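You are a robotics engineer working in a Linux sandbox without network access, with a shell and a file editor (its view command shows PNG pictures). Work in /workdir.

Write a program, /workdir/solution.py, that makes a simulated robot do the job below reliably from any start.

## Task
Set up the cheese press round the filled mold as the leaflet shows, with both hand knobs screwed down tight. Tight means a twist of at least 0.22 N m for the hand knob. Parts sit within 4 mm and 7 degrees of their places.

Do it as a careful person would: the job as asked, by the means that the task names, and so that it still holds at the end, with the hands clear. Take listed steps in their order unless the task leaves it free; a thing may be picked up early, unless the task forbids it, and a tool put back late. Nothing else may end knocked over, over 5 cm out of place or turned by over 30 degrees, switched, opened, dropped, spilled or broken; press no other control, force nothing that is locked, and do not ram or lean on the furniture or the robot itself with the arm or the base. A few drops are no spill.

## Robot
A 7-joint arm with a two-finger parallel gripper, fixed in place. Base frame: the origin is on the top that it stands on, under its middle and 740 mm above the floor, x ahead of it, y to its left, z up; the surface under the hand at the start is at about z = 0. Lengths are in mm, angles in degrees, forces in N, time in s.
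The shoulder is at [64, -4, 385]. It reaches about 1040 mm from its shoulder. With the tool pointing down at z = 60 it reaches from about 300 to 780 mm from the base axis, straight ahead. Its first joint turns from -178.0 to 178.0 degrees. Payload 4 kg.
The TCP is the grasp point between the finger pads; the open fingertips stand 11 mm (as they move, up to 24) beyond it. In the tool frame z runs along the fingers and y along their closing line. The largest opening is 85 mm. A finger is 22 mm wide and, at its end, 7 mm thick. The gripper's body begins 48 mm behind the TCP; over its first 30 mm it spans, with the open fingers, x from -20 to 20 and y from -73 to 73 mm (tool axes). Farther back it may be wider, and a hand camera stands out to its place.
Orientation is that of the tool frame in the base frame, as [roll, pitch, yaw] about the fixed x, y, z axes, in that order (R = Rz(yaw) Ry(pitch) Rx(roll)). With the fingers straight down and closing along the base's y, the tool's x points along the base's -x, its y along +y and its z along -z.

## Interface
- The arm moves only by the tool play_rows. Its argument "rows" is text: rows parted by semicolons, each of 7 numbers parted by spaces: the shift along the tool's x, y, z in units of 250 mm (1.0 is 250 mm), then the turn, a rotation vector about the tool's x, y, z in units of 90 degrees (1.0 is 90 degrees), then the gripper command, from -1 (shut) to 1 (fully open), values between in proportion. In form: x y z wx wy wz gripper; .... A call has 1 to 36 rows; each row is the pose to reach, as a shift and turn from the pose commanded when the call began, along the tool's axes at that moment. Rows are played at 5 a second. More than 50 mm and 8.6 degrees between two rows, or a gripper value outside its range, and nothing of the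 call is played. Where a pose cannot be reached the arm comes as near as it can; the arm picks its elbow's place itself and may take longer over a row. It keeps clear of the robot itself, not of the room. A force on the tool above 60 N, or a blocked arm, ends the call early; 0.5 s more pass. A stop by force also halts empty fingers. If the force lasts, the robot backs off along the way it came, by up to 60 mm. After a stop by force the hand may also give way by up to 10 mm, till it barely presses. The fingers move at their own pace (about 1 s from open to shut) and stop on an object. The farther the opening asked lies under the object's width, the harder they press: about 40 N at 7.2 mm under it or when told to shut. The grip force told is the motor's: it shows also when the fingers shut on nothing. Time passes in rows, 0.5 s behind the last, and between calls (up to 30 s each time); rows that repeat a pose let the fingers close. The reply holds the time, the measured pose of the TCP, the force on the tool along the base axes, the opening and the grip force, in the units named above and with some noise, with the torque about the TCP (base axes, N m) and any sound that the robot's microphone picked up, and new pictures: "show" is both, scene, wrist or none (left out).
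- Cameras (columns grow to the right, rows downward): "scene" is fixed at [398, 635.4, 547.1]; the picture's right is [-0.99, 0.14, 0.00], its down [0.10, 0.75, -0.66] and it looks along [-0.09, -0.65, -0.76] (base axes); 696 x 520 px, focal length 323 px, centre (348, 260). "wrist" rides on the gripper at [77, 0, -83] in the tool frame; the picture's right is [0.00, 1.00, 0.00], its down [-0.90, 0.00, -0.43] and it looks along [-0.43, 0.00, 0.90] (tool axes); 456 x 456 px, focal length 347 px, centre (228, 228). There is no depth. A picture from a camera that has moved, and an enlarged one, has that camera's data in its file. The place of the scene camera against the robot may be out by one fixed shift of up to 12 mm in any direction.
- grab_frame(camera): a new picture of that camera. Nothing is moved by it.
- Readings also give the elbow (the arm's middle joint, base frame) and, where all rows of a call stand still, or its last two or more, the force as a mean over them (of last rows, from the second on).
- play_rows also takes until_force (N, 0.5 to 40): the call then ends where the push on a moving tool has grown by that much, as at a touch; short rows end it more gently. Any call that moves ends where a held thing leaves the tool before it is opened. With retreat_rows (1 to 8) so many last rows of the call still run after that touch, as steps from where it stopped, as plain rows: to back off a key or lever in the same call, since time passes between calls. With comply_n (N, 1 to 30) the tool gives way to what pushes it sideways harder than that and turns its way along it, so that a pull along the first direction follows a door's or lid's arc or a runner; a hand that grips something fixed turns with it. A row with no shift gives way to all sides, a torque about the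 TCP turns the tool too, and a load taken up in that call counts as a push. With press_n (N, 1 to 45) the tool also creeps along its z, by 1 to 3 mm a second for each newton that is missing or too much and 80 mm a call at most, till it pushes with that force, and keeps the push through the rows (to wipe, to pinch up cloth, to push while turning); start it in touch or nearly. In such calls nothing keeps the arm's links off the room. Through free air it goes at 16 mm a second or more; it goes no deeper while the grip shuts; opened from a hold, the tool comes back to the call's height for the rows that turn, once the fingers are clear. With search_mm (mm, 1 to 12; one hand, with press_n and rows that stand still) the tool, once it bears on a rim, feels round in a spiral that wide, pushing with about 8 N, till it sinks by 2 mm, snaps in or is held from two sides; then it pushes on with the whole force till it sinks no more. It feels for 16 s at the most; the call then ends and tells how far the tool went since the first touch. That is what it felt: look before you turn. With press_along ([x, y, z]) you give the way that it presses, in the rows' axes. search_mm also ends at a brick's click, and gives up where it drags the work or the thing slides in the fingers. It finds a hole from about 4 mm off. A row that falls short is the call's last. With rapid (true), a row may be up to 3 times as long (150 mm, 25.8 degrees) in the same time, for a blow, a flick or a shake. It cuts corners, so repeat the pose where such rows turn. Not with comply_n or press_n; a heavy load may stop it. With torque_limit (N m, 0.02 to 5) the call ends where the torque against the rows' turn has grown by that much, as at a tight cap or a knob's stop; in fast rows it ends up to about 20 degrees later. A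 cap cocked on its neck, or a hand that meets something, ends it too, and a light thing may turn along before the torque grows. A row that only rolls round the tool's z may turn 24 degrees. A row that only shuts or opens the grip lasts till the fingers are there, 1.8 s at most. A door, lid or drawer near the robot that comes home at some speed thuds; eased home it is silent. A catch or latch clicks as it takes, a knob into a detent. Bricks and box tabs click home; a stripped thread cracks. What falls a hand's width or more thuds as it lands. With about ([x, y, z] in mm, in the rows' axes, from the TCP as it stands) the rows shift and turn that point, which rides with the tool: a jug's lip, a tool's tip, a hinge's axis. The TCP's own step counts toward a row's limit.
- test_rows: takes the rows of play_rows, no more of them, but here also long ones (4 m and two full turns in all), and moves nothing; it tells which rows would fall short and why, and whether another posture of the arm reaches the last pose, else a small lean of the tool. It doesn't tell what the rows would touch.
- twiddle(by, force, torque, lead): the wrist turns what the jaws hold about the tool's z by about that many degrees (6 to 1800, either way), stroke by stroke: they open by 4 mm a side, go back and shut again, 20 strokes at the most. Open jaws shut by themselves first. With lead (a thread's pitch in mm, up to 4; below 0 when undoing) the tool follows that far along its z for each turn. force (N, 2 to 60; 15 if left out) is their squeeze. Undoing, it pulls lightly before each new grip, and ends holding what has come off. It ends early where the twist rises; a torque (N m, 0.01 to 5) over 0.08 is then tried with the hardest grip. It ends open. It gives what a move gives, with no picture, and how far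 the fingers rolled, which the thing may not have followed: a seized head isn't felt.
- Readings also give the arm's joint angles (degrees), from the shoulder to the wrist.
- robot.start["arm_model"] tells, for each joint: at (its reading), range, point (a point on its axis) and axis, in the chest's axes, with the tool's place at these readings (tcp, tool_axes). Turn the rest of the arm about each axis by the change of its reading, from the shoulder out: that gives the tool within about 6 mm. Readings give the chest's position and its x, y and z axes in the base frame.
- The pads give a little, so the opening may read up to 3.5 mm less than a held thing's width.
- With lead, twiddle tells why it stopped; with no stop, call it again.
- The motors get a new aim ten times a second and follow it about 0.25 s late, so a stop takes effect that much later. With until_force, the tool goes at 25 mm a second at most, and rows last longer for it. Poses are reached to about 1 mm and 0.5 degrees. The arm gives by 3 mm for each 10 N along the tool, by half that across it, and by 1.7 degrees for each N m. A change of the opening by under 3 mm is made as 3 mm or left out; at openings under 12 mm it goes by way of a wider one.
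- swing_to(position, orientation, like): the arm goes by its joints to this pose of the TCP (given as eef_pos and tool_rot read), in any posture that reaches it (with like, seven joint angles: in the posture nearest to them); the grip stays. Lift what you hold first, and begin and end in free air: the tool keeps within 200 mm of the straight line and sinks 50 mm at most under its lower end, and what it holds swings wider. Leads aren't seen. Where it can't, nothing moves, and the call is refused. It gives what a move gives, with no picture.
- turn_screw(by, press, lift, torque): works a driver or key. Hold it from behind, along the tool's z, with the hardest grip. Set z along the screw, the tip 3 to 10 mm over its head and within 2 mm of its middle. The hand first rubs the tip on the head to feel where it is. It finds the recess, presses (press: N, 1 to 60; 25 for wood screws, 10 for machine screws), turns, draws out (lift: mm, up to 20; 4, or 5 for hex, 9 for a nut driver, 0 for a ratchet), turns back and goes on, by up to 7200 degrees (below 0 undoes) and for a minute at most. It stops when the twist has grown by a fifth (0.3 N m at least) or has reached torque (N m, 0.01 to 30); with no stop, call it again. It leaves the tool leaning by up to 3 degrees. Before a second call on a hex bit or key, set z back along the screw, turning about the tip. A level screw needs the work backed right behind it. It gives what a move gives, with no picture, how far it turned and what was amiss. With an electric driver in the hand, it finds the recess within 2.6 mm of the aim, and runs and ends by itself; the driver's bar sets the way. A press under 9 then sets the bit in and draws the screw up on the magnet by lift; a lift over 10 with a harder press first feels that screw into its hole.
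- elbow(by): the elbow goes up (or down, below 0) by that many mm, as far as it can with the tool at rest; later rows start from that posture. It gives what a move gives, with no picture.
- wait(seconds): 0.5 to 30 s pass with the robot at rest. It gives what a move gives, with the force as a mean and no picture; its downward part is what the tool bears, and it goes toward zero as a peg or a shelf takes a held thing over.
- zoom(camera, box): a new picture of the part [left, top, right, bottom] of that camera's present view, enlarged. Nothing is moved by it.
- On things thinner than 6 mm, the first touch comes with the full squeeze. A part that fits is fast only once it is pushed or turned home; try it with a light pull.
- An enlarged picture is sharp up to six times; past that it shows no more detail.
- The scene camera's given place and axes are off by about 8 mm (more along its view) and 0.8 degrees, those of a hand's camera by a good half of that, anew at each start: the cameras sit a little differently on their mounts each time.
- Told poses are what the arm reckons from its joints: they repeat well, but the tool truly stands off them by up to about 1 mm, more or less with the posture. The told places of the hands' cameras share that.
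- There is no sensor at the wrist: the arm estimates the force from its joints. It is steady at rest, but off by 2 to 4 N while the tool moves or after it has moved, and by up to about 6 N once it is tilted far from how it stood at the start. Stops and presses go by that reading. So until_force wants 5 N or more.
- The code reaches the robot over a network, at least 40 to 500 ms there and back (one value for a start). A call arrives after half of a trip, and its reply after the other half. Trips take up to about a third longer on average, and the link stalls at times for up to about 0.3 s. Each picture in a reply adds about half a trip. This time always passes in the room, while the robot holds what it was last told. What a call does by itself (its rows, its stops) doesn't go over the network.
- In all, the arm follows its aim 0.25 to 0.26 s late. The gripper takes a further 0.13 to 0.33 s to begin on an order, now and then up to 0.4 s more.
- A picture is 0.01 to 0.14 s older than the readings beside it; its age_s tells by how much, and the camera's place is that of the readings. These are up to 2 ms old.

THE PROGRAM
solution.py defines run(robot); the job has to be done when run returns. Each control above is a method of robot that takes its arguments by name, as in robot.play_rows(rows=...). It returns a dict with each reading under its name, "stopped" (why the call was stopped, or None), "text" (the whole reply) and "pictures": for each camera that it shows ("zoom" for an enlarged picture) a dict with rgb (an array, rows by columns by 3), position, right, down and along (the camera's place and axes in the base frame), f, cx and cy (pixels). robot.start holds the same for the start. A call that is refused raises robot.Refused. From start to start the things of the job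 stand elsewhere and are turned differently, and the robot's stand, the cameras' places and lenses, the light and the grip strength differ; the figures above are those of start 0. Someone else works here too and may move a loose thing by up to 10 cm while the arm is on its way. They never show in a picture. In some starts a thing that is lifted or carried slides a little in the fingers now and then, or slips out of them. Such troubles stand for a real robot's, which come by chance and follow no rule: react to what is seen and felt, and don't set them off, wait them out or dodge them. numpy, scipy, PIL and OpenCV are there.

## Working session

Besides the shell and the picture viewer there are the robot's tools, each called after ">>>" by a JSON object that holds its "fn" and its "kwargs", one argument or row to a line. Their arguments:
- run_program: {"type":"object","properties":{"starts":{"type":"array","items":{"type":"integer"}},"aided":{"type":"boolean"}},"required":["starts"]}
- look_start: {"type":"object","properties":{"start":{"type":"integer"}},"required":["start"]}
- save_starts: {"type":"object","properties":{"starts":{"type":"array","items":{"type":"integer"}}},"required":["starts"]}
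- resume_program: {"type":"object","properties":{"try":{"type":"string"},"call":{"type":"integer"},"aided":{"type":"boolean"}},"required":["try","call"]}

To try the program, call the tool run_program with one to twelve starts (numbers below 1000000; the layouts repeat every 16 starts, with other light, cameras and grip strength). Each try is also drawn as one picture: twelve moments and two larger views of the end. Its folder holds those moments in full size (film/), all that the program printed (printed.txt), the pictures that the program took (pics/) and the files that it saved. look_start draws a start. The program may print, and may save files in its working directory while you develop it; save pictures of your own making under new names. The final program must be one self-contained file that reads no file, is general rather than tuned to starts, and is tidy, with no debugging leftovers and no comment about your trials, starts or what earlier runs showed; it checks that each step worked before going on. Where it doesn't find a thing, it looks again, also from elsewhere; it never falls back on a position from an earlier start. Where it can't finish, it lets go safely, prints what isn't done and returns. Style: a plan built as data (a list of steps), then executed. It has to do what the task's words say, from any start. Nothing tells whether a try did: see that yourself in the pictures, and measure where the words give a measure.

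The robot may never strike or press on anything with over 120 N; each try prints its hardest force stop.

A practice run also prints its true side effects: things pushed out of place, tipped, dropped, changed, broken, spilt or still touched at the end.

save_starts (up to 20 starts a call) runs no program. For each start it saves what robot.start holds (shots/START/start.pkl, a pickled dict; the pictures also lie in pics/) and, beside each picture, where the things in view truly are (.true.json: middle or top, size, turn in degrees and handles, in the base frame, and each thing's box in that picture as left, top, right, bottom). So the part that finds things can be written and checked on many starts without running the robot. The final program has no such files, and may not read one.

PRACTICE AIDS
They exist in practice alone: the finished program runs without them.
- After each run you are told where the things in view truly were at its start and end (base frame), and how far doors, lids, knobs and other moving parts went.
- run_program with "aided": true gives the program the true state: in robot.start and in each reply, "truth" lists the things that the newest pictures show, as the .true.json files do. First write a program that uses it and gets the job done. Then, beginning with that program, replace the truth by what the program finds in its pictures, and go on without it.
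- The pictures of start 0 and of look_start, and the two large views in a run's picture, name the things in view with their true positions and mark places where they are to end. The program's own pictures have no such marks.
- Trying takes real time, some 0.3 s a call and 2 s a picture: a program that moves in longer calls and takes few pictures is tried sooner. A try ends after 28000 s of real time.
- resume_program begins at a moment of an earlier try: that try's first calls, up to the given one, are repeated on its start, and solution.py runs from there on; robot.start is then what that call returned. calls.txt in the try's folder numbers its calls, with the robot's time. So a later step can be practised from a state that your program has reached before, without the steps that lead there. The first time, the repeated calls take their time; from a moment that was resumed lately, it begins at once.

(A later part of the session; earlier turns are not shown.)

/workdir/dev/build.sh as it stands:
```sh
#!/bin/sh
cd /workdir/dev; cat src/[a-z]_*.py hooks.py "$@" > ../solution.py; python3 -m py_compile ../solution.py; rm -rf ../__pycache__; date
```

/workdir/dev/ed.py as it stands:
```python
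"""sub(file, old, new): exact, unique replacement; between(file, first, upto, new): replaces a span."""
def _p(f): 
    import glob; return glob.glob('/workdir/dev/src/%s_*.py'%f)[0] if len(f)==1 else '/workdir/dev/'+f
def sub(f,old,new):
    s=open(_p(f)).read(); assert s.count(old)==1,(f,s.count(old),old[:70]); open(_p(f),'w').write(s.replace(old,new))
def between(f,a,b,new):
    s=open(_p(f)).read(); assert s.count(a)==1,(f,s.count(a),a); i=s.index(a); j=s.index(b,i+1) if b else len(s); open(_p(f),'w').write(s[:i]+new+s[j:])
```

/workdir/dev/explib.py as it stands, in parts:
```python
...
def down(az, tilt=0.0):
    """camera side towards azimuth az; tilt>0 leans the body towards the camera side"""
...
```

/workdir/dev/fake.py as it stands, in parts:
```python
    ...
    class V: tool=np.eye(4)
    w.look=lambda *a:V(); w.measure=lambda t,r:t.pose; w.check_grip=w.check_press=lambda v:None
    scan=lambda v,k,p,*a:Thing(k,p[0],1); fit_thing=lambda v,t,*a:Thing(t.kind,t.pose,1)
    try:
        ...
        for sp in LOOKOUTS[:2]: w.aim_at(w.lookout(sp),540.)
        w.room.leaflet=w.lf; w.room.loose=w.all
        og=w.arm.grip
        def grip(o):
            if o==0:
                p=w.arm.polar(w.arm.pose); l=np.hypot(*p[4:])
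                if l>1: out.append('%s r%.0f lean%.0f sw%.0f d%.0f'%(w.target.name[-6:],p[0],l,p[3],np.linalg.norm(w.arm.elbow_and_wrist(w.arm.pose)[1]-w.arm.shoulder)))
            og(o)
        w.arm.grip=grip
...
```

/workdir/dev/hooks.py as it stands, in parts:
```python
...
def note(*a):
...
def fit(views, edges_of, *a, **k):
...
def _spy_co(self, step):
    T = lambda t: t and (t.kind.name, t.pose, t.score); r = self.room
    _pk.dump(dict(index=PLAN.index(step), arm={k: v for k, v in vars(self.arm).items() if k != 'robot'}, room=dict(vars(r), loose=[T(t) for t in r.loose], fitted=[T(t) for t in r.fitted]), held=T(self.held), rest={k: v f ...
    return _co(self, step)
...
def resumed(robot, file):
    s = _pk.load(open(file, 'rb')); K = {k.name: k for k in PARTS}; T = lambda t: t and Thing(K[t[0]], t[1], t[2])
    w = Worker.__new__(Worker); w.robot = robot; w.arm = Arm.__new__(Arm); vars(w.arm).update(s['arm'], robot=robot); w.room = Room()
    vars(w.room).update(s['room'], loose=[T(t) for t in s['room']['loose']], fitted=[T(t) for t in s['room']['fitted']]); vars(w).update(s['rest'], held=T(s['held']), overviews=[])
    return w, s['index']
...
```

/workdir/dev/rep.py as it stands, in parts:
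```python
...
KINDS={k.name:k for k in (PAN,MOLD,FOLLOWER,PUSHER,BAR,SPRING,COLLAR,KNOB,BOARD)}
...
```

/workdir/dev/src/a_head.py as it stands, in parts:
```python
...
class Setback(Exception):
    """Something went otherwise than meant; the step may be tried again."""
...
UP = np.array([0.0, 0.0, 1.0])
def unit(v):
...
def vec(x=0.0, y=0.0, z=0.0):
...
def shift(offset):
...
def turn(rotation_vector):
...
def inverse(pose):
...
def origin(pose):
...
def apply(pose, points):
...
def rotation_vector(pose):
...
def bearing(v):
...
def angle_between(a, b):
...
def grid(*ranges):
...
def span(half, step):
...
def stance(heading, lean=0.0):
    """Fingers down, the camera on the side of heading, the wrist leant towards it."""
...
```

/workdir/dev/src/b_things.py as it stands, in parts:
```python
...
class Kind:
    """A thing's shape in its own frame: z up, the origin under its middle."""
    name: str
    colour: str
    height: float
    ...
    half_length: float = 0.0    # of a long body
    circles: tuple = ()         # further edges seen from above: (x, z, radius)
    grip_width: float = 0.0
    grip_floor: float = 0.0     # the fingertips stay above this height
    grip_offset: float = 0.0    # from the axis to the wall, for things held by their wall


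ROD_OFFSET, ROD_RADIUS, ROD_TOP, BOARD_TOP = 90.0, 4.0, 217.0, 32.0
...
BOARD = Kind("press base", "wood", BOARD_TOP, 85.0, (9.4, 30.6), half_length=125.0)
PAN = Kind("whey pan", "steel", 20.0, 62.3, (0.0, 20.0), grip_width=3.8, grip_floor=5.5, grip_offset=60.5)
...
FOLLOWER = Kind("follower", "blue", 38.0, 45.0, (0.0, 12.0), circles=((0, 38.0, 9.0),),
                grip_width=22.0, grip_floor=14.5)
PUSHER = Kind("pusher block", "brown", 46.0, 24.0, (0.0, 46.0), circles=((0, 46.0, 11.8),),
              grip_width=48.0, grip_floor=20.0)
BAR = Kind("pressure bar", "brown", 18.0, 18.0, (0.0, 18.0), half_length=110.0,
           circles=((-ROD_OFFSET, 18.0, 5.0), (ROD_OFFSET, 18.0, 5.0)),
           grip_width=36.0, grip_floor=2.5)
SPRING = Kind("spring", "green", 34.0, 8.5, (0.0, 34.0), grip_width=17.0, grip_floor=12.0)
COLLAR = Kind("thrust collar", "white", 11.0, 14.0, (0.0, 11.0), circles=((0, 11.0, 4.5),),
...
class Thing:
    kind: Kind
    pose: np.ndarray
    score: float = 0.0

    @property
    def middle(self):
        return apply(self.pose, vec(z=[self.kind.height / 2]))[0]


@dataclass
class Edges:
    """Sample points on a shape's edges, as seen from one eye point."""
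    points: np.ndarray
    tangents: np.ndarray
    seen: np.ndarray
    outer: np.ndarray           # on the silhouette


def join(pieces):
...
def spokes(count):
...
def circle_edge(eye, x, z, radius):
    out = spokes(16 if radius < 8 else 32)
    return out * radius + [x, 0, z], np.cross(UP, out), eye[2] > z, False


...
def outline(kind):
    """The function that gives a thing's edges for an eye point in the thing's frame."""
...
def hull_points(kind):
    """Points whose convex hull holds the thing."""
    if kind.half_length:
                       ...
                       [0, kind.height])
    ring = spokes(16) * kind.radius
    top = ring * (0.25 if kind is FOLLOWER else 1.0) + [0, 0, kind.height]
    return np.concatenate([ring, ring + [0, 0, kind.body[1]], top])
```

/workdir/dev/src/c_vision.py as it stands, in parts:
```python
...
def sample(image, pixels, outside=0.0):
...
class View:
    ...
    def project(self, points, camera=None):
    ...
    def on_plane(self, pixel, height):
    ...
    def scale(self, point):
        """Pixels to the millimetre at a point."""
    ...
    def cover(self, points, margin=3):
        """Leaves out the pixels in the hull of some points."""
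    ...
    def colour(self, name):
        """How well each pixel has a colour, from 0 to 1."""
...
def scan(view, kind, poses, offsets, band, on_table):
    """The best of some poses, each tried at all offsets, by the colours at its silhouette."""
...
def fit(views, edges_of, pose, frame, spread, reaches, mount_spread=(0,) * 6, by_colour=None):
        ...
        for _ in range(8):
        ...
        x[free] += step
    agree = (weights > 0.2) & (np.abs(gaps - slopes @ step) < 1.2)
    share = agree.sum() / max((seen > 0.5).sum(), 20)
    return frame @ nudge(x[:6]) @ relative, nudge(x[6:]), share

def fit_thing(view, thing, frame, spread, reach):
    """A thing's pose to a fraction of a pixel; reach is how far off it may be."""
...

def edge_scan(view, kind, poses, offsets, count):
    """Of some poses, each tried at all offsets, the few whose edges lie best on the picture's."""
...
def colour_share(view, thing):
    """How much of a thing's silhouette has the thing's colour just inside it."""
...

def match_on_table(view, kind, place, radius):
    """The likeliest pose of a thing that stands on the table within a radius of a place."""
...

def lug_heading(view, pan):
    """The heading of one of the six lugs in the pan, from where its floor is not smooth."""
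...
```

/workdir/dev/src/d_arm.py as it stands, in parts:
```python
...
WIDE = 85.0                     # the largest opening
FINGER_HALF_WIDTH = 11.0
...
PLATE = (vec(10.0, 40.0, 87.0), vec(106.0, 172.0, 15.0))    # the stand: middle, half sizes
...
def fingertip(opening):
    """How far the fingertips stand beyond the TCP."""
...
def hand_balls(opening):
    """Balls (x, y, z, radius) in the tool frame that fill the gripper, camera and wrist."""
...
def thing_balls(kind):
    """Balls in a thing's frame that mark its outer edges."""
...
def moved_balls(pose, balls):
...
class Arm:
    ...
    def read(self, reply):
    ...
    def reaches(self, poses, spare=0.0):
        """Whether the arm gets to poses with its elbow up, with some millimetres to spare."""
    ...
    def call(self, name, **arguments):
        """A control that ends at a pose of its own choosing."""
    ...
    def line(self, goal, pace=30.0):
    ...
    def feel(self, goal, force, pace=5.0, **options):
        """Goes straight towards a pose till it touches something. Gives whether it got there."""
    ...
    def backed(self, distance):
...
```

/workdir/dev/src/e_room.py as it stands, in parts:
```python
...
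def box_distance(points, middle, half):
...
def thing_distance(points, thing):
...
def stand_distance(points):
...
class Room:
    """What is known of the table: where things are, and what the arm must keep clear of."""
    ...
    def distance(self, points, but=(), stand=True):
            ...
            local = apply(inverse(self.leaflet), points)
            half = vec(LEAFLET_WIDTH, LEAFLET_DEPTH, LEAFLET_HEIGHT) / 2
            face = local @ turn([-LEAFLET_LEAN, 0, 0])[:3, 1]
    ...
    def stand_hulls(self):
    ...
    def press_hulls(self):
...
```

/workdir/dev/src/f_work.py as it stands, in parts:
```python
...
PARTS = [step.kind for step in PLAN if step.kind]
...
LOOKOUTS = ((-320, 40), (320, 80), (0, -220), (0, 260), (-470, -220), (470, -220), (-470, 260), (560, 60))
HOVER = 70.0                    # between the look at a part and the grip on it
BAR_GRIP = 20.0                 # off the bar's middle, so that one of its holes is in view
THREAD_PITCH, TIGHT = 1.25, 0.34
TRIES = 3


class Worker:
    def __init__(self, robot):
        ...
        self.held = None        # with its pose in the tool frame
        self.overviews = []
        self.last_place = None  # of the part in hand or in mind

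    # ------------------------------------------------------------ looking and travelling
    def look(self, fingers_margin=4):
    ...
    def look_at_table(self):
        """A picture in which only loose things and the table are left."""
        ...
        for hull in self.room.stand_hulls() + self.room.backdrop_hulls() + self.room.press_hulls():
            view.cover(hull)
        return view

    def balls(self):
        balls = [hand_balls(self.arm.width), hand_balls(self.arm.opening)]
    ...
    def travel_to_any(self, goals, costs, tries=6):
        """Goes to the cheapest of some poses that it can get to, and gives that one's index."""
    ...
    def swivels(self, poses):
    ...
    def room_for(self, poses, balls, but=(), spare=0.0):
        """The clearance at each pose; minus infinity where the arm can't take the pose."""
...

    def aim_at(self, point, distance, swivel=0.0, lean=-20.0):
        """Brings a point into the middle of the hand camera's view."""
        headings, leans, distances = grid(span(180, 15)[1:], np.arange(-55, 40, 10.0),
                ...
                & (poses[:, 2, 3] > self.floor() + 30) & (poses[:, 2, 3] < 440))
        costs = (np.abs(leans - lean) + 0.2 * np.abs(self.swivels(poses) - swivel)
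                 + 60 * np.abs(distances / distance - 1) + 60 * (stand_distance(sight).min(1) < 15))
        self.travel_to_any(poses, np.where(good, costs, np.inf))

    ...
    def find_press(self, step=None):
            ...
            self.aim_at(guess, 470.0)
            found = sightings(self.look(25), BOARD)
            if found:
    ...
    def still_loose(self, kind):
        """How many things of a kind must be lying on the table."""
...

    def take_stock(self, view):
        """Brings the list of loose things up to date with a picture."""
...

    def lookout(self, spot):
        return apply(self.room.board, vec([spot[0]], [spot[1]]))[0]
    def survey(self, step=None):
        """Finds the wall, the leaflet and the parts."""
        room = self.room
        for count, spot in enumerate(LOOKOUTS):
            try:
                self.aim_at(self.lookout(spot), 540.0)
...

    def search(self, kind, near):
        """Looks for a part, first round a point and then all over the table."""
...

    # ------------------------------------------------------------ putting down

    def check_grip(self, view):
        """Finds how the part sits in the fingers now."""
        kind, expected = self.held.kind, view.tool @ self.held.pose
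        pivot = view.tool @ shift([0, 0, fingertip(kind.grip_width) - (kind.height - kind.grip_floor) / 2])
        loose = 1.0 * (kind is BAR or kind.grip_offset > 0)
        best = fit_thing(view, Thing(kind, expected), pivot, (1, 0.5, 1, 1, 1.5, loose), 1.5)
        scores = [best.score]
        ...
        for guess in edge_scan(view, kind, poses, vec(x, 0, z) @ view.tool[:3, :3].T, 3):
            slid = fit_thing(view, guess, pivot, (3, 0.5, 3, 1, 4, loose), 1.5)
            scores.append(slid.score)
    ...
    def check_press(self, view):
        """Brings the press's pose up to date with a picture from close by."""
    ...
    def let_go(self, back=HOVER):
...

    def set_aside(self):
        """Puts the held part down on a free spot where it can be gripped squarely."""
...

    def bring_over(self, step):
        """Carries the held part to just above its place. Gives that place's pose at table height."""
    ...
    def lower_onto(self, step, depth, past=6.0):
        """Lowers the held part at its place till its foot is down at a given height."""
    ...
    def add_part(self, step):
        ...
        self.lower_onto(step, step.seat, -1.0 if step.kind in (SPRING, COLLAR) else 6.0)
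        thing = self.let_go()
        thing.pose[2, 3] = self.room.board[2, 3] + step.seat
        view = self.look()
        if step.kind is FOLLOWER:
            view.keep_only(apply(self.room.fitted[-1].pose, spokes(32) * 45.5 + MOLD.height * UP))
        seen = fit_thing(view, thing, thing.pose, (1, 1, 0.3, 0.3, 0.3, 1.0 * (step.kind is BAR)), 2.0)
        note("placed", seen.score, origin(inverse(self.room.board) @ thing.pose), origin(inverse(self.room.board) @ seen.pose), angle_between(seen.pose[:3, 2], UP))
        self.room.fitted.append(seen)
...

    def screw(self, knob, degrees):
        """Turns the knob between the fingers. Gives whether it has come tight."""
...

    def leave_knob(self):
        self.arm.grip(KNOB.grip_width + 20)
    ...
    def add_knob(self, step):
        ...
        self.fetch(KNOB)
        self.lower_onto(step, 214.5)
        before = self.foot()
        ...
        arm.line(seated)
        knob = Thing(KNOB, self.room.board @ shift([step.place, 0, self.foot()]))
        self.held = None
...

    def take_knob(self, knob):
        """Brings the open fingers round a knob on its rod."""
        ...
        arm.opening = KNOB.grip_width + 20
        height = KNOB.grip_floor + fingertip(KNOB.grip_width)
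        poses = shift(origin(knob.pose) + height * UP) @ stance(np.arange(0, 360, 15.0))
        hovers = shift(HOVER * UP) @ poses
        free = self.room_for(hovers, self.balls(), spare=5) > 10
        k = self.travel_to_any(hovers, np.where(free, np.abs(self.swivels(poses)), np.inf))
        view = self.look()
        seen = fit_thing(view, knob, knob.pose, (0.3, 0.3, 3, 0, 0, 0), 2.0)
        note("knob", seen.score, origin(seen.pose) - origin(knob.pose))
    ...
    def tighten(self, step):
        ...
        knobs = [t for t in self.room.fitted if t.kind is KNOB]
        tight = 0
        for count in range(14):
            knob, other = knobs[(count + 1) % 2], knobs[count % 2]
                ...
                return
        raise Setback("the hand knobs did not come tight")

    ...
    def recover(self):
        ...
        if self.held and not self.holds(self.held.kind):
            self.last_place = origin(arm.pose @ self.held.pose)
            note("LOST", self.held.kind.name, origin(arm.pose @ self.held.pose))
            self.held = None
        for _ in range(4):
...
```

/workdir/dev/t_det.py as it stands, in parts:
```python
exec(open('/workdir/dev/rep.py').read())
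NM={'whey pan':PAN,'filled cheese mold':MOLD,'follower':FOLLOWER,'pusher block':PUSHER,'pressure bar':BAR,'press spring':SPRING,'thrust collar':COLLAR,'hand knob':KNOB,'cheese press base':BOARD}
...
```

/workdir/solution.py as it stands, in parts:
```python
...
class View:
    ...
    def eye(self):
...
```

```bash
cd /workdir/dev; cp -r src src_013; cat > /tmp/e.py <<'E'
import sys; sys.path.insert(0,'/workdir/dev')
from ed import *
# ---- things
sub('b','''    circles: tuple = ()         # further edges seen from above: (x, z, radius)
''','''    circles: tuple = ()         # further edges, on its top or its foot: (x, z, radius)
''')
sub('b','''    grip_offset: float = 0.0    # from the axis to the wall, for things held by their wall
''','''    grip_offset: float = 0.0    # from the axis to the wall, for things held by their wall
    tilts: tuple = ()           # in which it may lie after a fall; without 180, its ends are alike
''')
between('b','PUSHER = Kind(','BAR = Kind(','''PUSHER = Kind("pusher block", "brown", 46.0, 24.0, (0.0, 46.0), circles=((0, 46.0, 11.8), (0, 0.0, 11.8)),
              grip_width=48.0, grip_floor=20.0, tilts=(90,))
''')
between('b','SPRING = Kind(','LEAFLET_WIDTH,','''SPRING = Kind("spring", "green", 34.0, 8.5, (0.0, 34.0), grip_width=17.0, grip_floor=12.0, tilts=(90,))
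COLLAR = Kind("thrust collar", "white", 11.0, 14.0, (0.0, 11.0), circles=((0, 11.0, 4.5), (0, 0.0, 4.5)),
              grip_width=28.0, grip_floor=2.0, tilts=(90,))
KNOB = Kind("hand knob", "black", 23.0, 19.9, (8.5, 21.0), circles=((0, 23.0, 17.9), (0, 0.0, 9.5), (0, 0.0, 4.7)),
            grip_width=39.5, grip_floor=6.0, tilts=(39, 90, 180))

''')
sub('b','''    score: float = 0.0

    @property
    def middle(self):
        return apply(self.pose, vec(z=[self.kind.height / 2]))[0]
''','''    score: float = 0.0

    @property
    def middle(self):
        return apply(self.pose, vec(z=[self.kind.height / 2]))[0]

    @property
    def tilt(self):
        """The nearest of the tilts in which it can rest."""
        now = angle_between(self.pose[:3, 2], UP)
        return min((0, *self.kind.tilts), key=lambda tilt: abs(tilt - now))

    @property
    def heading(self):
        return bearing(self.pose[:3, 1]) - 90
''')
sub('b','np.cross(UP, out), eye[2] > z, False','np.cross(UP, out), (eye[2] > z) == (z > 0), False')
between('b','    ring = spokes(16) * kind.radius\n    top =',None,'''    ring = spokes(16) * kind.radius
    foot, top = ring * (0.48 if kind is KNOB else 1.0), ring * (0.25 if kind is FOLLOWER else 1.0)
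    return np.concatenate([foot, ring + kind.body[0] * UP, ring + kind.body[1] * UP, top + kind.height * UP])


def resting(kind, place, heading=0.0, tilt=0.0):
    """The pose of a thing on the table with its middle over a place, tilted towards a heading."""
    pose = turn(vec(y=tilt)) @ shift(-kind.height / 2 * UP)
    lowest = apply(pose, hull_points(kind))[..., 2].min(-1)
    return shift(vec(place[..., 0], place[..., 1], -lowest)) @ turn(vec(z=heading)) @ pose


''')
# ---- vision
sub('c','''    agree = (weights > 0.2) & (np.abs(gaps - slopes @ step) < 1.2)
''','''    agree = (weights > 0.2) & (np.abs(gaps - slopes @ step) < (1.2 if by_colour is None else 2.5))
''')
between('c','def fit_thing(','def edge_scan(','''def fit_thing(views, thing, frame, spread, reach):
    """A thing's pose to a fraction of a pixel; reach is how far off it may be."""
    pixels = max(reach * views[0].scale(thing.middle), 2.5)
    pose, _, share = fit(views, outline(thing.kind), thing.pose, frame, spread,
                         np.geomspace(pixels, 2.0, 5),
                         by_colour="green" if thing.kind is SPRING else None)
    return Thing(thing.kind, pose, share)


def fit_on_table(views, thing, reach):
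    """As fit_thing, for a thing that rests on something level."""
    turning = 0.0 if thing.tilt in (0, 180) and thing.kind is not BAR else reach if thing.kind is BAR else 4 * reach
    return fit_thing(views, thing, shift(thing.middle), (reach, reach, 0.35, 0, 0, turning), reach)


''')
between('c','def match_on_table(','def lug_heading(','''def match_on_table(view, kind, place, radius, tilt=0):
    """The likeliest pose of a thing that rests on the table within a radius of a place."""
    coarse = min(6.0, kind.radius / 3)
    step = 6.0 if kind.half_length else 15.0 if tilt % 180 else 360.0
    poses = resting(kind, place, np.arange(0, 360 if kind is KNOB else 180, step), tilt)
    rough = scan(view, kind, poses, vec(*grid(*[span(radius, coarse)] * 2)), coarse, True)
    poses = resting(kind, rough.middle, rough.heading + span(0.75 * step * (step < 360), step / 4), tilt)
    return scan(view, kind, poses, vec(*grid(*[span(7.5, 1.5)] * 2)), max(2.2, kind.radius / 12), True)


def agreement(views, thing, slack=0.0):
    """How well a thing's silhouette fits the pictures that show its place, on average."""
    offsets = vec(*grid(*[span(slack, 1.5)] * 2))
    points = apply(thing.pose, hull_points(thing.kind))
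    scores = [scan(v, thing.kind, [thing.pose], offsets, max(2.2, thing.kind.radius / 12), True).score
              for v in views if sample(v.clear, v.project(points)).mean() > 0.7]
    return np.mean(scores) if scores else thing.score


def likeliest_rest(views, kind, place):
    """Which way up a thing lies near a place, from pictures taken from different sides."""
    found = []
    for tilt in (0, *kind.tilts):
        for view in views:
            thing = fit_on_table(views, match_on_table(view, kind, place, 30, tilt), 3.0)
            found.append(Thing(kind, thing.pose, (thing.score + agreement(views, thing)) / 2))
    note("rests", [(t.tilt, round(float(t.score), 2)) for t in found])
    return max(found, key=lambda t: t.score)


def sightings(view, kind, least=0.5, tilts=()):
    """All things of a kind that a picture shows on the table, the plainest first."""
    mask = np.uint8(view.colour(kind.colour) * view.clear > 0.5)
    mask = cv2.morphologyEx(mask, cv2.MORPH_CLOSE, np.ones((3, 3), np.uint8))
    _, _, stats, centres = cv2.connectedComponentsWithStats(mask)
    size = max(kind.half_length, kind.radius)
    found = []
    for area, centre in zip(stats[1:, cv2.CC_STAT_AREA], centres[1:]):
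        place = view.on_plane(centre, sum(kind.body) / 2)
        slant = unit(view.eye - place)[2]
        share = area / view.scale(place) ** 2 / (np.pi * size * kind.radius) / slant
        if 0.25 < share < 12 and slant > 0.3 and np.hypot(*place[:2]) < 1200:
            found += [match_on_table(view, kind, place, 0.5 * size + 10 * min(share, 6), tilt)
                      for tilt in (0, *tilts)]
    return sorted((t for t in found if t.score > least), key=lambda t: -t.score)


def shows_gone(view, thing):
    """Whether a picture shows bare table where a thing is thought to be."""
    points = apply(thing.pose, hull_points(thing.kind))
    pixels = view.project(points + 0.25 * (thing.middle - points))
    return (sample(view.clear, pixels) * sample(view.colour("table"), pixels)).mean() > 0.6


''')
# ---- work
sub('f','''THREAD_PITCH, TIGHT = 1.25, 0.34
TRIES = 3
''','''TURNING_LEANS = (-56, 44)       # the hand's leans between which a fallen part is turned
THREAD_START, THREAD_PITCH = 215.0, 1.25
TIGHT = 0.34                    # N m
TRIES = 6


@dataclass
class Grip:
    """One way, or an array of ways, to take a thing from the table."""
    tool: np.ndarray
    thing: np.ndarray
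    next_tilt: np.ndarray       # in which it can be put down from this grip, towards the camera's side
    square: np.ndarray          # it can be fitted from this grip
    cost: np.ndarray

    def pick(self, k):
        return Grip(*(np.broadcast_to(a, self.cost.shape + np.shape(a)[len(self.cost.shape):])[k]
                      for a in vars(self).values()))


def upright_grips(thing):
    kind = thing.kind
    headings = thing.heading + np.arange(0, 360, 180.0 if kind is BAR else 60.0 if kind is PAN else 7.5)
    sides = ([BAR_GRIP, 0, -45, 45] if kind is BAR else
             [-kind.grip_offset, kind.grip_offset] if kind.grip_offset else [0])
    headings, leans, sides = grid(headings, span(64, 4), sides)
    things = shift(origin(thing.pose)) @ turn(vec(z=headings))
    bite = (kind.height - kind.grip_floor) / 2
    height = kind.grip_floor + np.maximum(bite, fingertip_drop(bite, leans))
    aside = vec(sides, 0, height) if kind is BAR else vec(0, sides, height)
    tools = things @ shift(aside) @ stance(0 * leans, leans) @ shift([0, 0, bite - fingertip(kind.grip_width)])
    square = (leans == 0) & ((sides == BAR_GRIP) | (kind is not BAR))
    return Grip(tools, things, 0 * leans, square, 100 * ~square + 2 * np.abs(leans))


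def turning_grips(thing):
    """Grips across a fallen thing; the cheap ones let the hand turn it towards upright."""
    kind, bite = thing.kind, 6.0
    turns, leans, signs = grid(np.arange(0, 360, 15.0 if thing.tilt == 180 else 180.0), span(56, 4), [1, -1])
    if kind is KNOB and thing.tilt < 180:
        signs = np.where(turns == 0, 1, -1)
    things = resting(kind, thing.middle, thing.heading + turns, signs * thing.tilt)
    centres = apply(things, vec(z=[np.mean(kind.body)]))[:, 0]
    centres[:, 2] = np.maximum(centres[:, 2], 1.5 + fingertip_drop(bite, leans))
    tools = shift(centres) @ stance(thing.heading + turns, leans) @ shift([0, 0, bite - fingertip(kind.grip_width)])
    tilts = signs * (90 if thing.tilt == 180 else 0)
    ends = leans + tilts - signs * thing.tilt
    turned = (TURNING_LEANS[0] <= ends) & (ends <= TURNING_LEANS[1])
    strain = np.abs(leans - np.mean(TURNING_LEANS)) + turned * np.abs(ends - np.mean(TURNING_LEANS)) * 1.5
    return Grip(tools, things, np.where(turned, tilts, signs * thing.tilt), np.zeros(len(tools), bool),
                np.where(turned, 0.5 * strain, 200 + strain))


def fingertip_drop(bite, leans):
    """How far a leaning finger's lowest corner lies under the point that it grips."""
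    return bite * np.cos(np.radians(leans)) + FINGER_HALF_WIDTH * np.abs(np.sin(np.radians(leans)))
''')
sub('f','''        self.overviews = []
        self.last_place = None  # of the part in hand or in mind
''','''        self.grip = None        # by which it was taken
        self.overviews = []
        self.last_place = None  # of the part in hand or in mind
        self.tumbled = set()    # the kinds of which a part may have fallen over
''')
sub('f','''    def aim_at(self, point, distance, swivel=0.0, lean=-20.0):
        """Brings a point into the middle of the hand camera's view."""''','''    def aim_at(self, point, distance, swivel=0.0, lean=-20.0, past_things=False):
        """Brings a point into the middle of the hand camera's view."""''')
sub('f','''        costs = (np.abs(leans - lean) + 0.2 * np.abs(self.swivels(poses) - swivel)
                 + 60 * np.abs(distances / distance - 1) + 60 * (stand_distance(sight).min(1) < 15))
''','''        gaps = self.room.distance(sight[:, 6:]) if past_things else stand_distance(sight)
        costs = (np.abs(leans - lean) + 0.2 * np.abs(self.swivels(poses) - swivel)
                 + 60 * np.abs(distances / distance - 1) + 60 * (gaps.min(1) < 15))
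''')
sub('f','found = sightings(self.look(25), BOARD)','found = sightings(self.look(25), BOARD, 0.55)')
between('f','    def take_stock(self, view):','    def lookout(','''    def missing(self, kind):
        return sum(t.kind is kind for t in self.room.loose) < self.still_loose(kind)

    def take_stock(self, views, sure=()):
        """Brings the list of loose things up to date with some pictures."""
        kinds = [kind for kind in dict.fromkeys(PARTS) if self.still_loose(kind) > 0]
        things = [Thing(kind, t.pose, agreement(views, t, 3.0)) for view in views for kind in kinds
                  for t in sightings(view, kind, tilts=kind.tilts * (kind in self.tumbled))]
        things = [t for t in things if t.score > 0.4]
        things += [t for t in self.room.loose if not any(shows_gone(view, t) for view in views)]
        kept = list(sure)
        for thing in sorted(things, key=lambda t: -t.score):
            apart = all(thing_distance(thing.middle[None], t)[0] > 0.3 * thing.kind.radius for t in kept)
            if apart and sum(t.kind is thing.kind for t in kept) < self.still_loose(thing.kind):
                kept.append(thing)
        self.room.loose = kept

''')
sub('f','''                        view.cover(hull)
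                    self.take_stock(view)
                if len''','''                        view.cover(hull)
                room.loose = []
                self.take_stock(self.overviews)
                if len''')
between('f','    def search(self, kind, near):','    # ------------------------------------------------------------ putting down','''    def search(self, kind):
        """Looks for a part, first round the place where it was last and then all over the table."""
        near = self.last_place * [1, 1, 0]
        spots = sorted((self.lookout(s) for s in LOOKOUTS), key=lambda p: np.linalg.norm(p - near))
        for swivel in (0, 100, -100):
            for point, distance in [(near, 400.0)] + [(p, 500.0) for p in spots]:
                try:
                    self.aim_at(point, distance, swivel, past_things=True)
                except Setback:
                    continue
                self.take_stock([self.look_at_table()])
                if not self.missing(kind):
                    return
            self.tumbled.add(kind)
        if not any(t.kind is kind for t in self.room.loose):
            raise Setback(f"no {kind.name} was found")

    def examine(self, thing):
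        """Finds from two sides which way up a part lies."""
        views = []
        for swivel in (75, -75):
            self.aim_at(thing.middle, 250.0, swivel, 5.0, past_things=True)
            views.append(self.look_at_table())
        self.note_place(thing, likeliest_rest(views, thing.kind, thing.middle), views[-1])

    def note_place(self, thing, seen, view):
        """Takes over what a close look has shown of a part and its neighbours."""
        self.room.loose.remove(thing)
        if seen.score < 0.4:
            self.take_stock([view])
            raise self.mishap(thing, f"the {thing.kind.name} is not where it was")
        thing.pose, thing.score = seen.pose, 1.0
        self.take_stock([view], [thing])

    def mishap(self, thing, words):
        self.last_place = thing.middle
        self.tumbled.add(thing.kind)
        return Setback(words)

    # ------------------------------------------------------------ picking up

    def grips(self, thing):
        """The ways to grip a thing, with an infinite cost where there is no room."""
        grips = turning_grips(thing) if thing.tilt else upright_grips(thing)
        tools, balls = grips.tool, hand_balls(min(thing.kind.grip_width + 20, WIDE))
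        clearance = np.min([self.room_for(tools @ shift([0, 0, -back]), balls, [thing]) - margin
                            for back, margin in ((0, 0), (HOVER / 2, 0), (HOVER, 6))], 0)
        body = moved_balls(tools, balls[balls[:, 2] < -20])
        good = (clearance > 3) & ((body[..., 2] - body[..., 3]).min(1) > 4) & self.arm.reaches(shift(30 * UP) @ tools)
        costs = (grips.cost + 0.1 * np.abs(self.swivels(tools)) - 3 * np.clip(clearance, 0, 16)
                 + 12 * ~self.arm.reaches(tools, 8))
        grips.cost = np.where(good, costs, np.inf)
        return grips

    def measure(self, thing):
        """A close look at a part on the table."""
        view = self.look_at_table()
        match = match_on_table(view, thing.kind, thing.middle, 20, thing.tilt)
        if thing.tilt % 180 and match.score > 0.4:
            match.pose = resting(thing.kind, match.middle, thing.heading, thing.tilt)
        seen = fit_on_table([view], match, 2.5)
        note("measured", thing.kind.name, match.score, seen.score, seen.middle - thing.middle)
        if thing.kind is PAN:
            seen.pose = shift(origin(seen.pose)) @ turn(vec(z=lug_heading(view, seen)))
        self.note_place(thing, Thing(thing.kind, seen.pose, match.score), view)

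    def hover_over(self, thing):
        """Goes to where the fingers point at a part, and measures it there. Gives the grip."""
        for count in range(5):
            grips = self.grips(thing)
            hovers = grips.tool @ shift([0, 0, -HOVER])
            errors = inverse(self.arm.pose) @ hovers
            here = (np.linalg.norm(origin(errors), axis=1) < 12) & (np.abs(rotation_vector(errors)).max(1) < 6)
            costs = grips.cost - 15 * here
            k = np.argmin(costs)
            if count and here[k] and np.isfinite(costs[k]):
                self.arm.line(hovers[k])
                return grips.pick(k)
            self.travel_to_any(hovers, costs)
            self.measure(thing)
        raise Setback(f"found no grip on the {thing.kind.name}")

    def reach_for(self, thing):
        """Brings the open fingers round a part. Gives the grip."""
        arm, kind = self.arm, thing.kind
        arm.opening = min(kind.grip_width + 20, WIDE)
        grip = self.hover_over(thing)
        hover = arm.aim
        arrived = arm.feel(grip.tool, 9.0)
        view = self.look()
        seen = fit_on_table([view], Thing(kind, grip.thing), 1.2)
        note("before closing", arrived, seen.score, colour_share(view, seen), origin(seen.pose) - origin(grip.thing))
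        if not arrived or seen.score < 0.3 or colour_share(view, seen) < 0.3:
            arm.line(hover)
            raise self.mishap(thing, f"the {kind.name} is not between the fingers")
        goal = seen.pose @ inverse(grip.thing) @ grip.tool
        if np.linalg.norm(origin(goal) - origin(arm.pose)) > 1:
            arm.line(goal)
        grip.thing = seen.pose
        return grip

    def holds(self, kind):
        return max(kind.grip_width - 5, 1.0) < self.arm.width < kind.grip_width + 3

    def pick_up(self, thing):
        """Grips a part and lifts it a little."""
        arm, kind = self.arm, thing.kind
        self.grip = self.reach_for(thing)
        arm.grip(0)
        note("gripped", kind.name, arm.width, self.grip.square, self.grip.next_tilt)
        if not self.holds(kind):
            arm.grip(kind.grip_width + 20)
            arm.line(arm.backed(HOVER))
            raise self.mishap(thing, f"the fingers did not shut on the {kind.name}")
        relative = inverse(arm.pose) @ self.grip.thing
        relative[1, 3] = np.sign(relative[1, 3]) * kind.grip_offset
        self.room.loose.remove(thing)
        self.held = Thing(kind, relative)
        lifts = np.concatenate([vec(z=[25.0])] + [spokes(12) * r + 25 * UP for r in (10, 20, 35, 50)])
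        poses = shift(lifts) @ arm.aim
        above = apply(poses, moved_balls(relative, thing_balls(kind))[:, :3]) * [1, 1, 0] + PLATE[0] * UP
        free = (box_distance(above, *PLATE).min(1) > 18) & (self.room_for(poses, self.balls()) > 2)
        if not arm.line(poses[np.argmax(free)], 10.0):
            raise Setback(f"the {kind.name} did not come up")

    def fetch(self, kind):
        """Gets a part into a square grip, setting it upright or in an easier place first if need be."""
        for _ in range(6):
            if not self.held:
                if self.missing(kind):
                    self.search(kind)
                thing = next(t for t in self.room.loose if t.kind is kind)
                if kind in self.tumbled and kind.tilts:
                    self.examine(thing)
                self.pick_up(thing)
            if self.grip.square:
                return
            self.set_aside()
        raise Setback(f"found no square grip on the {kind.name}")

''')
sub('f','best = fit_thing(view, Thing(kind, expected)','best = fit_thing([view], Thing(kind, expected)')
sub('f','slid = fit_thing(view, guess,','slid = fit_thing([view], guess,')
sub('f','seen = fit_thing(view, thing, thing.pose, (1, 1, 0.3, 0.3','seen = fit_thing([view], thing, thing.pose, (1, 1, 0.3, 0.3')
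sub('f','''        pivot = view.tool @ shift([0, 0, fingertip(kind.grip_width) - (kind.height - kind.grip_floor) / 2])
''','''        pivot = view.tool @ shift([0, 0, fingertip(kind.grip_width) - 8])
''')
between('f','    def set_aside(self):','    def bring_over(','''    def free_spots(self, kind):
        """The best places near the hand for putting a part down."""
        arm, room = self.arm, self.room
        spots = apply(room.board, vec(*grid(span(520, 40), span(280, 40))))
        size = max(kind.half_length, kind.radius)
        radii = np.linalg.norm((spots - arm.shoulder)[:, :2], axis=1)
        space = np.minimum(room.distance(spots + 10 * UP), room.distance(spots + 90 * UP)) - size
        costs = np.linalg.norm(spots - origin(arm.pose), axis=1) - 5 * np.minimum(space, 80)
        good = np.flatnonzero((space > 25) & (radii > 300 + size) & (radii < 680 - size))
        return spots[good[np.argsort(costs[good])][:30]]

    def set_aside(self):
        """Puts the held part down on a free spot where it can be gripped better."""
        arm, kind, tilt = self.arm, self.held.kind, self.grip.next_tilt
        spots = self.free_spots(kind)
        which, headings = grid(np.arange(len(spots)), np.arange(0, 360, 15.0))
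        targets = resting(kind, spots[which], headings, tilt)
        poses = targets @ inverse(self.held.pose)
        clearance = np.min([self.room_for(p, self.balls(), spare=10) for p in
                            (poses, shift(40 * UP) @ poses, poses @ shift([0, 0, -HOVER]))], 0)
        costs = np.where(clearance > 20, 3 * which + 0.3 * np.abs(self.swivels(poses)), np.inf)
        if tilt:
            for k in np.argsort(costs)[:60]:
                costs[k] -= 300 * (self.grips(Thing(kind, resting(kind, spots[which[k]], headings[k] + 180 * (tilt < 0),
                                                                  abs(tilt)))).cost.min() < 100)
        k = self.travel_to_any(shift(40 * UP) @ poses, costs)
        self.check_grip(self.look())
        goal = targets[k] @ inverse(self.held.pose)
        arm.line(shift(15 * UP) @ goal)
        arm.feel(shift(-4 * UP) @ goal, 6.0, 2.5)
        thing = self.let_go()
        axis = thing.pose[:3, 2]
        if tilt:
            thing.pose = resting(kind, thing.middle, bearing(axis), abs(tilt))
        self.room.loose.insert(0, thing)

''')
sub('f','''        thing = self.let_go()
        thing.pose[2, 3] = self.room.board[2, 3] + step.seat
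''','''        self.check_press(self.look())
        thing = self.let_go()
        thing.pose[2, 3] = self.room.board[2, 3] + step.seat
''')
sub('f','''note("placed", seen.score,''','''note("placed", seen.score, colour_share(view, seen),''')
between('f','    def screw(self, knob, degrees):','    def leave_knob(','''    def hand_height(self, knob):
        return knob.pose[2, 3] + KNOB.grip_floor + fingertip(KNOB.grip_width)

    def screw(self, knob, distance):
        """Screws down the knob between the fingers. Gives whether it came tight, and after how far."""
        arm, done = self.arm, 0.0
        for _ in range(6):
            degrees = np.clip((distance - done) / THREAD_PITCH * 360, 30, 720)
            reply = arm.call("twiddle", by=float(degrees), force=20, torque=TIGHT, lead=THREAD_PITCH)
            arm.opening = KNOB.grip_width + 20
            advance = abs(reply["fingers rolled"]) / 360 * THREAD_PITCH
            done += advance
            knob.pose[2, 3] -= advance
            note("twiddle", reply["fingers rolled"], knob.pose[2, 3], reply["stopped"], origin(arm.pose) - origin(knob.pose))
            if reply["stopped"] or done > distance - 0.2:
                break
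            arm.line(shift([*origin(knob.pose)[:2], self.hand_height(knob)] - origin(arm.aim)) @ arm.aim)
        return "twist" in (reply["stopped"] or ""), done

''')
sub('f','self.lower_onto(step, 214.5)','self.lower_onto(step, THREAD_START)')
between('f','        knob = Thing(KNOB, self.room.board @ shift([step.place, 0, self.foot()]))','    def take_knob(','''        knob = Thing(KNOB, self.room.board @ shift([step.place, 0, THREAD_START - rolls[-1] / 360 * THREAD_PITCH]))
        self.held = None
        self.room.fitted.append(knob)
        self.screw(knob, knob.pose[2, 3] - step.seat - 1.0)
        self.leave_knob()

''')
between('f','        height = KNOB.grip_floor + fingertip(KNOB.grip_width)\n','        hovers = shift(HOVER * UP) @ poses\n        free','''        poses = shift([*origin(knob.pose)[:2], self.hand_height(knob)]) @ stance(np.arange(0, 360, 15.0))
''')
sub('f','seen = fit_thing(view, knob,','seen = fit_thing([view], knob,')
between('f','        tight = 0\n','        raise Setback("the hand knobs did not come tight")','''        was_tight = False
        for count in range(12):
            knob = knobs[(count + 1) % 2]
            self.take_knob(knob)
            tight, advance = self.screw(knob, 1.25 * THREAD_PITCH)
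            self.leave_knob()
            if tight and was_tight and advance < 0.06 * THREAD_PITCH:
                return
            was_tight = tight
''')
sub('f','''            self.last_place = origin(arm.pose @ self.held.pose)
            note("LOST"''','''            self.last_place = origin(arm.pose @ self.held.pose)
            self.tumbled.add(self.held.kind)
            note("LOST"''')
sub('f','''        room = self.room
        for count, spot in enumerate(LOOKOUTS):''','''        room = self.room
        self.last_place = origin(room.board)
        for count, spot in enumerate(LOOKOUTS):''')
sub('hooks.py',"rest={k: v for k, v in vars(self).items() if k not in ('robot', 'arm', 'room', 'held', 'overviews')}","rest={k: v for k, v in vars(self).items() if k not in ('robot', 'arm', 'room', 'held', 'overviews', 'grip', 'tumbled')}")
sub('hooks.py',"held=T(s['held']), overviews=[])","held=T(s['held']), overviews=[], grip=None, tumbled=set())")
E
python3 /tmp/e.py && cat > /tmp/t.py <<'E'
exec(open('/workdir/dev/t_det.py').read().split("if __name__")[0])
import time
def V(n,s=11):
    v=view((13,s),n); room=Room(); room.board=v.x['board']; room.fitted=[Thing(KINDS[k],p) for k,p in v.x['fitted']]
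    for h in room.stand_hulls()+room.press_hulls(): v.cover(h)
    return v
t=time.time(); r=likeliest_rest([V(68),V(69)],KNOB,np.array([609,-399,12.])); print(r.tilt,r.middle,time.time()-t)
r=likeliest_rest([V(69)],KNOB,np.array([609,-399,12.])); print(r.tilt,r.middle)
r=likeliest_rest([V(61),V(62)],KNOB,np.array([688,-59,12.])); print(r.tilt,r.middle)
r=likeliest_rest([V(56),V(57)],KNOB,np.array([806,-449,12.])); print(r.tilt,r.middle)
E
python3 /tmp/t.py
```

```text
rests [(0, 0.64), (0, 0.64), (39, 0.56), (39, 0.55), (90, 0.36), (90, 0.38), (180, 0.73), (180, 0.73)]
180 [ 608.79 -399.47   11.49] 0.34128761291503906
rests [(0, 0.64), (39, 0.59), (90, 0.49), (180, 0.74)]
180 [ 608.83 -399.59   11.58]
rests [(0, 0.73), (0, 0.73), (39, 0.55), (39, 0.55), (90, 0.41), (90, 0.43), (180, 0.53), (180, 0.54)]
0 [688.51 -58.46  11.53]
rests [(0, 0.84), (0, 0.84), (39, 0.66), (39, 0.73), (90, 0.33), (90, 0.33), (180, 0.59), (180, 0.6)]
0 [ 806.93 -449.53   11.89]
```

```bash
cd /workdir/dev; python3 - <<'E'
import sys; sys.path.insert(0,'/workdir/dev')
from ed import *
sub('fake.py',"w.measure=lambda t,r:t.pose;","w.measure=w.examine=lambda t:None;")
sub('fake.py',"fit_thing=lambda v,t,*a:Thing(t.kind,t.pose,1)","fit_thing=lambda v,t,*a:Thing(t.kind,t.pose,1); colour_share=lambda *a:1")
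sub('fake.py',"w.room.loose=w.all\n","""w.room.loose=w.all
        import os
        if os.environ.get('TUMBLE'):
            rs=np.random.RandomState(i)
            for t in w.all:
                if t.kind.tilts: t.pose=resting(t.kind,t.middle,rs.uniform(0,360),rs.choice(t.kind.tilts+t.kind.tilts[-1:]))
""")
sub('fake.py',"if l>1: out.append(","if l>1: out.append('t%d>%d '%(angle_between(w.grip.thing[:3,2],UP)+.5,w.grip.next_tilt)+")
E
(OMP_NUM_THREADS=1 python3 fake.py 0 1 2 3 4 5 6 7 8 9 10 11 12 13 14 15 > /tmp/f1.txt 2>&1 &  OMP_NUM_THREADS=1 TUMBLE=1 python3 fake.py 0 1 2 3 4 5 6 7 8 9 10 11 12 13 14 15 > /tmp/f2.txt 2>&1; wait); cut -c1-200 /tmp/f1.txt; sed "s/ d[0-9]*'/'/g; s/', '/|/g" /tmp/f2.txt | cut -c1-420
```

```text
0 t333 cpu5 ['t0>0 re bar r731 lean4 sw-20 d712']
1 t342 cpu5 ['t0>0  block r243 lean4 sw-3 d267', 't0>0 d knob r776 lean12 sw0 d714']
2 t358 cpu6 ['t0>0  block r205 lean12 sw2 d272', 't0>0 spring r148 lean24 sw-40 d265']
3 t334 cpu5 []
4 t357 cpu5 ['t0>0 re bar r730 lean4 sw66 d723', 't0>0 spring r869 lean32 sw-3 d710']
5 t315 cpu5 []
6 t377 cpu6 ['t0>0 d mold r803 lean16 sw22 d725', 't0>0  block r161 lean20 sw1 d272', 't0>0 d knob r733 lean4 sw-4 d713']
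7 t316 cpu5 []
8 t336 cpu5 ['t0>0 spring r231 lean8 sw-0 d277']
9 t334 cpu5 ['t0>0  block r163 lean20 sw3 d274']
10 t310 cpu5 []
11 t379 cpu6 ['t0>0 llower r248 lean4 sw0 d272', 't0>0 collar r251 lean4 sw-1 d277', 't0>0 d knob r901 lean40 sw-1 d712', 't0>0 d knob r864 lean28 sw-3 d723']
12 t320 cpu5 []
13 t386 cpu6 ['t0>0  block r116 lean28 sw2 d270', 't0>0 spring r230 lean8 sw-19 d274', 't0>0 collar r250 lean4 sw4 d276', 't0>0 d knob r950 lean52 sw-5 d727']
14 t368 cpu5 ['t0>0 spring r608 lean20 sw-29 d704', 't0>0 spring r820 lean20 sw3 d716', 't0>0 d knob r242 lean20 sw-10 d352']
15 t333 cpu5 ['t0>0  block r116 lean28 sw-1 d270']
0 t306 cpu4 ['t90>0  block r630 lean56 sw7|t0>0 re bar r731 lean4 sw-20|t90>0 spring r705 lean48 sw-99|t90>0 spring r501 lean40 sw36|FAIL thrust collar: found no way there']
1 t514 cpu10 ['t90>0  block r252 lean52 sw-39|t90>0 spring r507 lean48 sw81|t90>0 spring r550 lean36 sw49|t90>0 collar r365 lean48 sw-58|t90>0 collar r328 lean56 sw38|t90>0 d knob r626 lean56 sw-3|t180>-90 d knob r766 lean56 sw2|t90>0 d knob r590 lean52 sw113']
2 t504 cpu9 ['t90>0  block r210 lean36 sw-33|t90>0 spring r151 lean48 sw-57|t90>0 spring r480 lean48 sw100|t90>0 collar r500 lean36 sw-19|t90>0 collar r635 lean48 sw-110|t180>90 d knob r509 lean48 sw53|t90>0 d knob r518 lean36 sw-34|t39>0 d knob r606 lean16 sw7']
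3 t542 cpu10 ['t90>0  block r304 lean52 sw54|t90>0 spring r443 lean36 sw-49|t90>90 spring r518 lean8 sw-4|t90>0 spring r457 lean56 sw28|t90>0 collar r275 lean44 sw-118|t90>0 collar r352 lean48 sw-81|t180>90 d knob r434 lean44 sw-2|t90>0 d knob r441 lean52 sw-44|t39>0 d knob r478 lean32 sw97']
4 t203 cpu3 ['t90>0  block r549 lean48 sw15|t0>0 re bar r730 lean4 sw66|FAIL spring: found no way there']
5 t499 cpu8 ['t90>0  block r340 lean52 sw-62|t90>0 spring r396 lean48 sw-32|t90>0 spring r378 lean48 sw-101|t90>0 collar r450 lean44 sw10|t90>0 collar r474 lean48 sw105|t39>0 d knob r516 lean44 sw-62|t90>90 d knob r559 lean4 sw21|t90>0 d knob r553 lean36 sw43']
6 t542 cpu9 ['t0>0 d mold r803 lean16 sw22|t90>0  block r166 lean36 sw-27|t90>0 spring r369 lean48 sw-125|t90>90 spring r416 lean4 sw-20|t90>0 spring r417 lean56 sw34|t90>0 collar r373 lean44 sw131|t90>0 collar r297 lean48 sw37|t90>-90 d knob r630 lean4 sw-36|t90>0 d knob r631 lean48 sw21|t39>0 d knob r722 lean44 sw-28']
7 t481 cpu7 ['t90>0  block r676 lean56 sw46|t90>0 spring r553 lean48 sw89|t90>0 spring r506 lean44 sw-71|t90>0 collar r516 lean48 sw-87|t90>0 collar r716 lean56 sw10|t39>0 d knob r408 lean32 sw104|t39>0 d knob r491 lean44 sw-38']
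8 t504 cpu8 ['t90>0  block r491 lean36 sw-59|t90>0 spring r386 lean36 sw-68|t90>0 spring r241 lean44 sw-10|t90>0 collar r425 lean48 sw49|t90>0 collar r523 lean56 sw13|t180>90 d knob r323 lean48 sw-5|t90>0 d knob r357 lean52 sw48|t90>0 d knob r416 lean52 sw106']
9 t502 cpu8 ['t90>0  block r169 lean36 sw-1|t90>0 spring r458 lean40 sw10|t90>90 spring r512 lean4 sw-28|t90>0 spring r584 lean48 sw-15|t90>0 collar r515 lean48 sw33|t90>0 collar r539 lean56 sw-14|t90>0 d knob r429 lean52 sw-56|t90>0 d knob r489 lean52 sw83']
10 t514 cpu9 ['t90>0  block r657 lean56 sw-2|t90>0 spring r546 lean40 sw-132|t90>0 spring r592 lean36 sw-98|t90>0 collar r506 lean36 sw-30|t90>90 collar r562 lean4 sw-43|t90>0 collar r534 lean56 sw7|t180>90 d knob r263 lean48 sw60|t90>0 d knob r352 lean52 sw-46|t39>0 d knob r324 lean32 sw-3']
11 t391 cpu5 ['t0>0 llower r248 lean4 sw0|t90>0  block r489 lean52 sw73|t90>0 spring r447 lean48 sw77|t90>0 spring r422 lean48 sw115|t90>0 collar r340 lean36 sw-22|t90>0 collar r260 lean48 sw32|FAIL hand knob: found no way there']
12 t502 cpu8 ['t90>0  block r340 lean52 sw55|t90>0 spring r598 lean56 sw-51|t90>0 spring r555 lean36 sw-72|t90>0 collar r456 lean44 sw18|t90>0 collar r346 lean48 sw-5|t180>90 d knob r476 lean48 sw-42|t90>0 d knob r508 lean36 sw19|t39>0 d knob r547 lean32 sw-29']
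13 t101 cpu1 ['FAIL pusher block: found no way there']
14 t173 cpu2 ['t90>0  block r700 lean56 sw-15|FAIL spring: found no way there']
15 t529 cpu10 ['t90>0  block r119 lean52 sw-54|t90>0 spring r392 lean40 sw26|t90>0 spring r556 lean40 sw149|t90>0 collar r453 lean36 sw91|t90>0 collar r475 lean48 sw-85|t180>90 d knob r510 lean48 sw55|t90>0 d knob r528 lean36 sw34|t180>90 d knob r405 lean48 sw-2|t90>0 d knob r424 lean52 sw-59']
```

```bash
cd /workdir/dev; sh build.sh
```

```text
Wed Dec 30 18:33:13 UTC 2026
```

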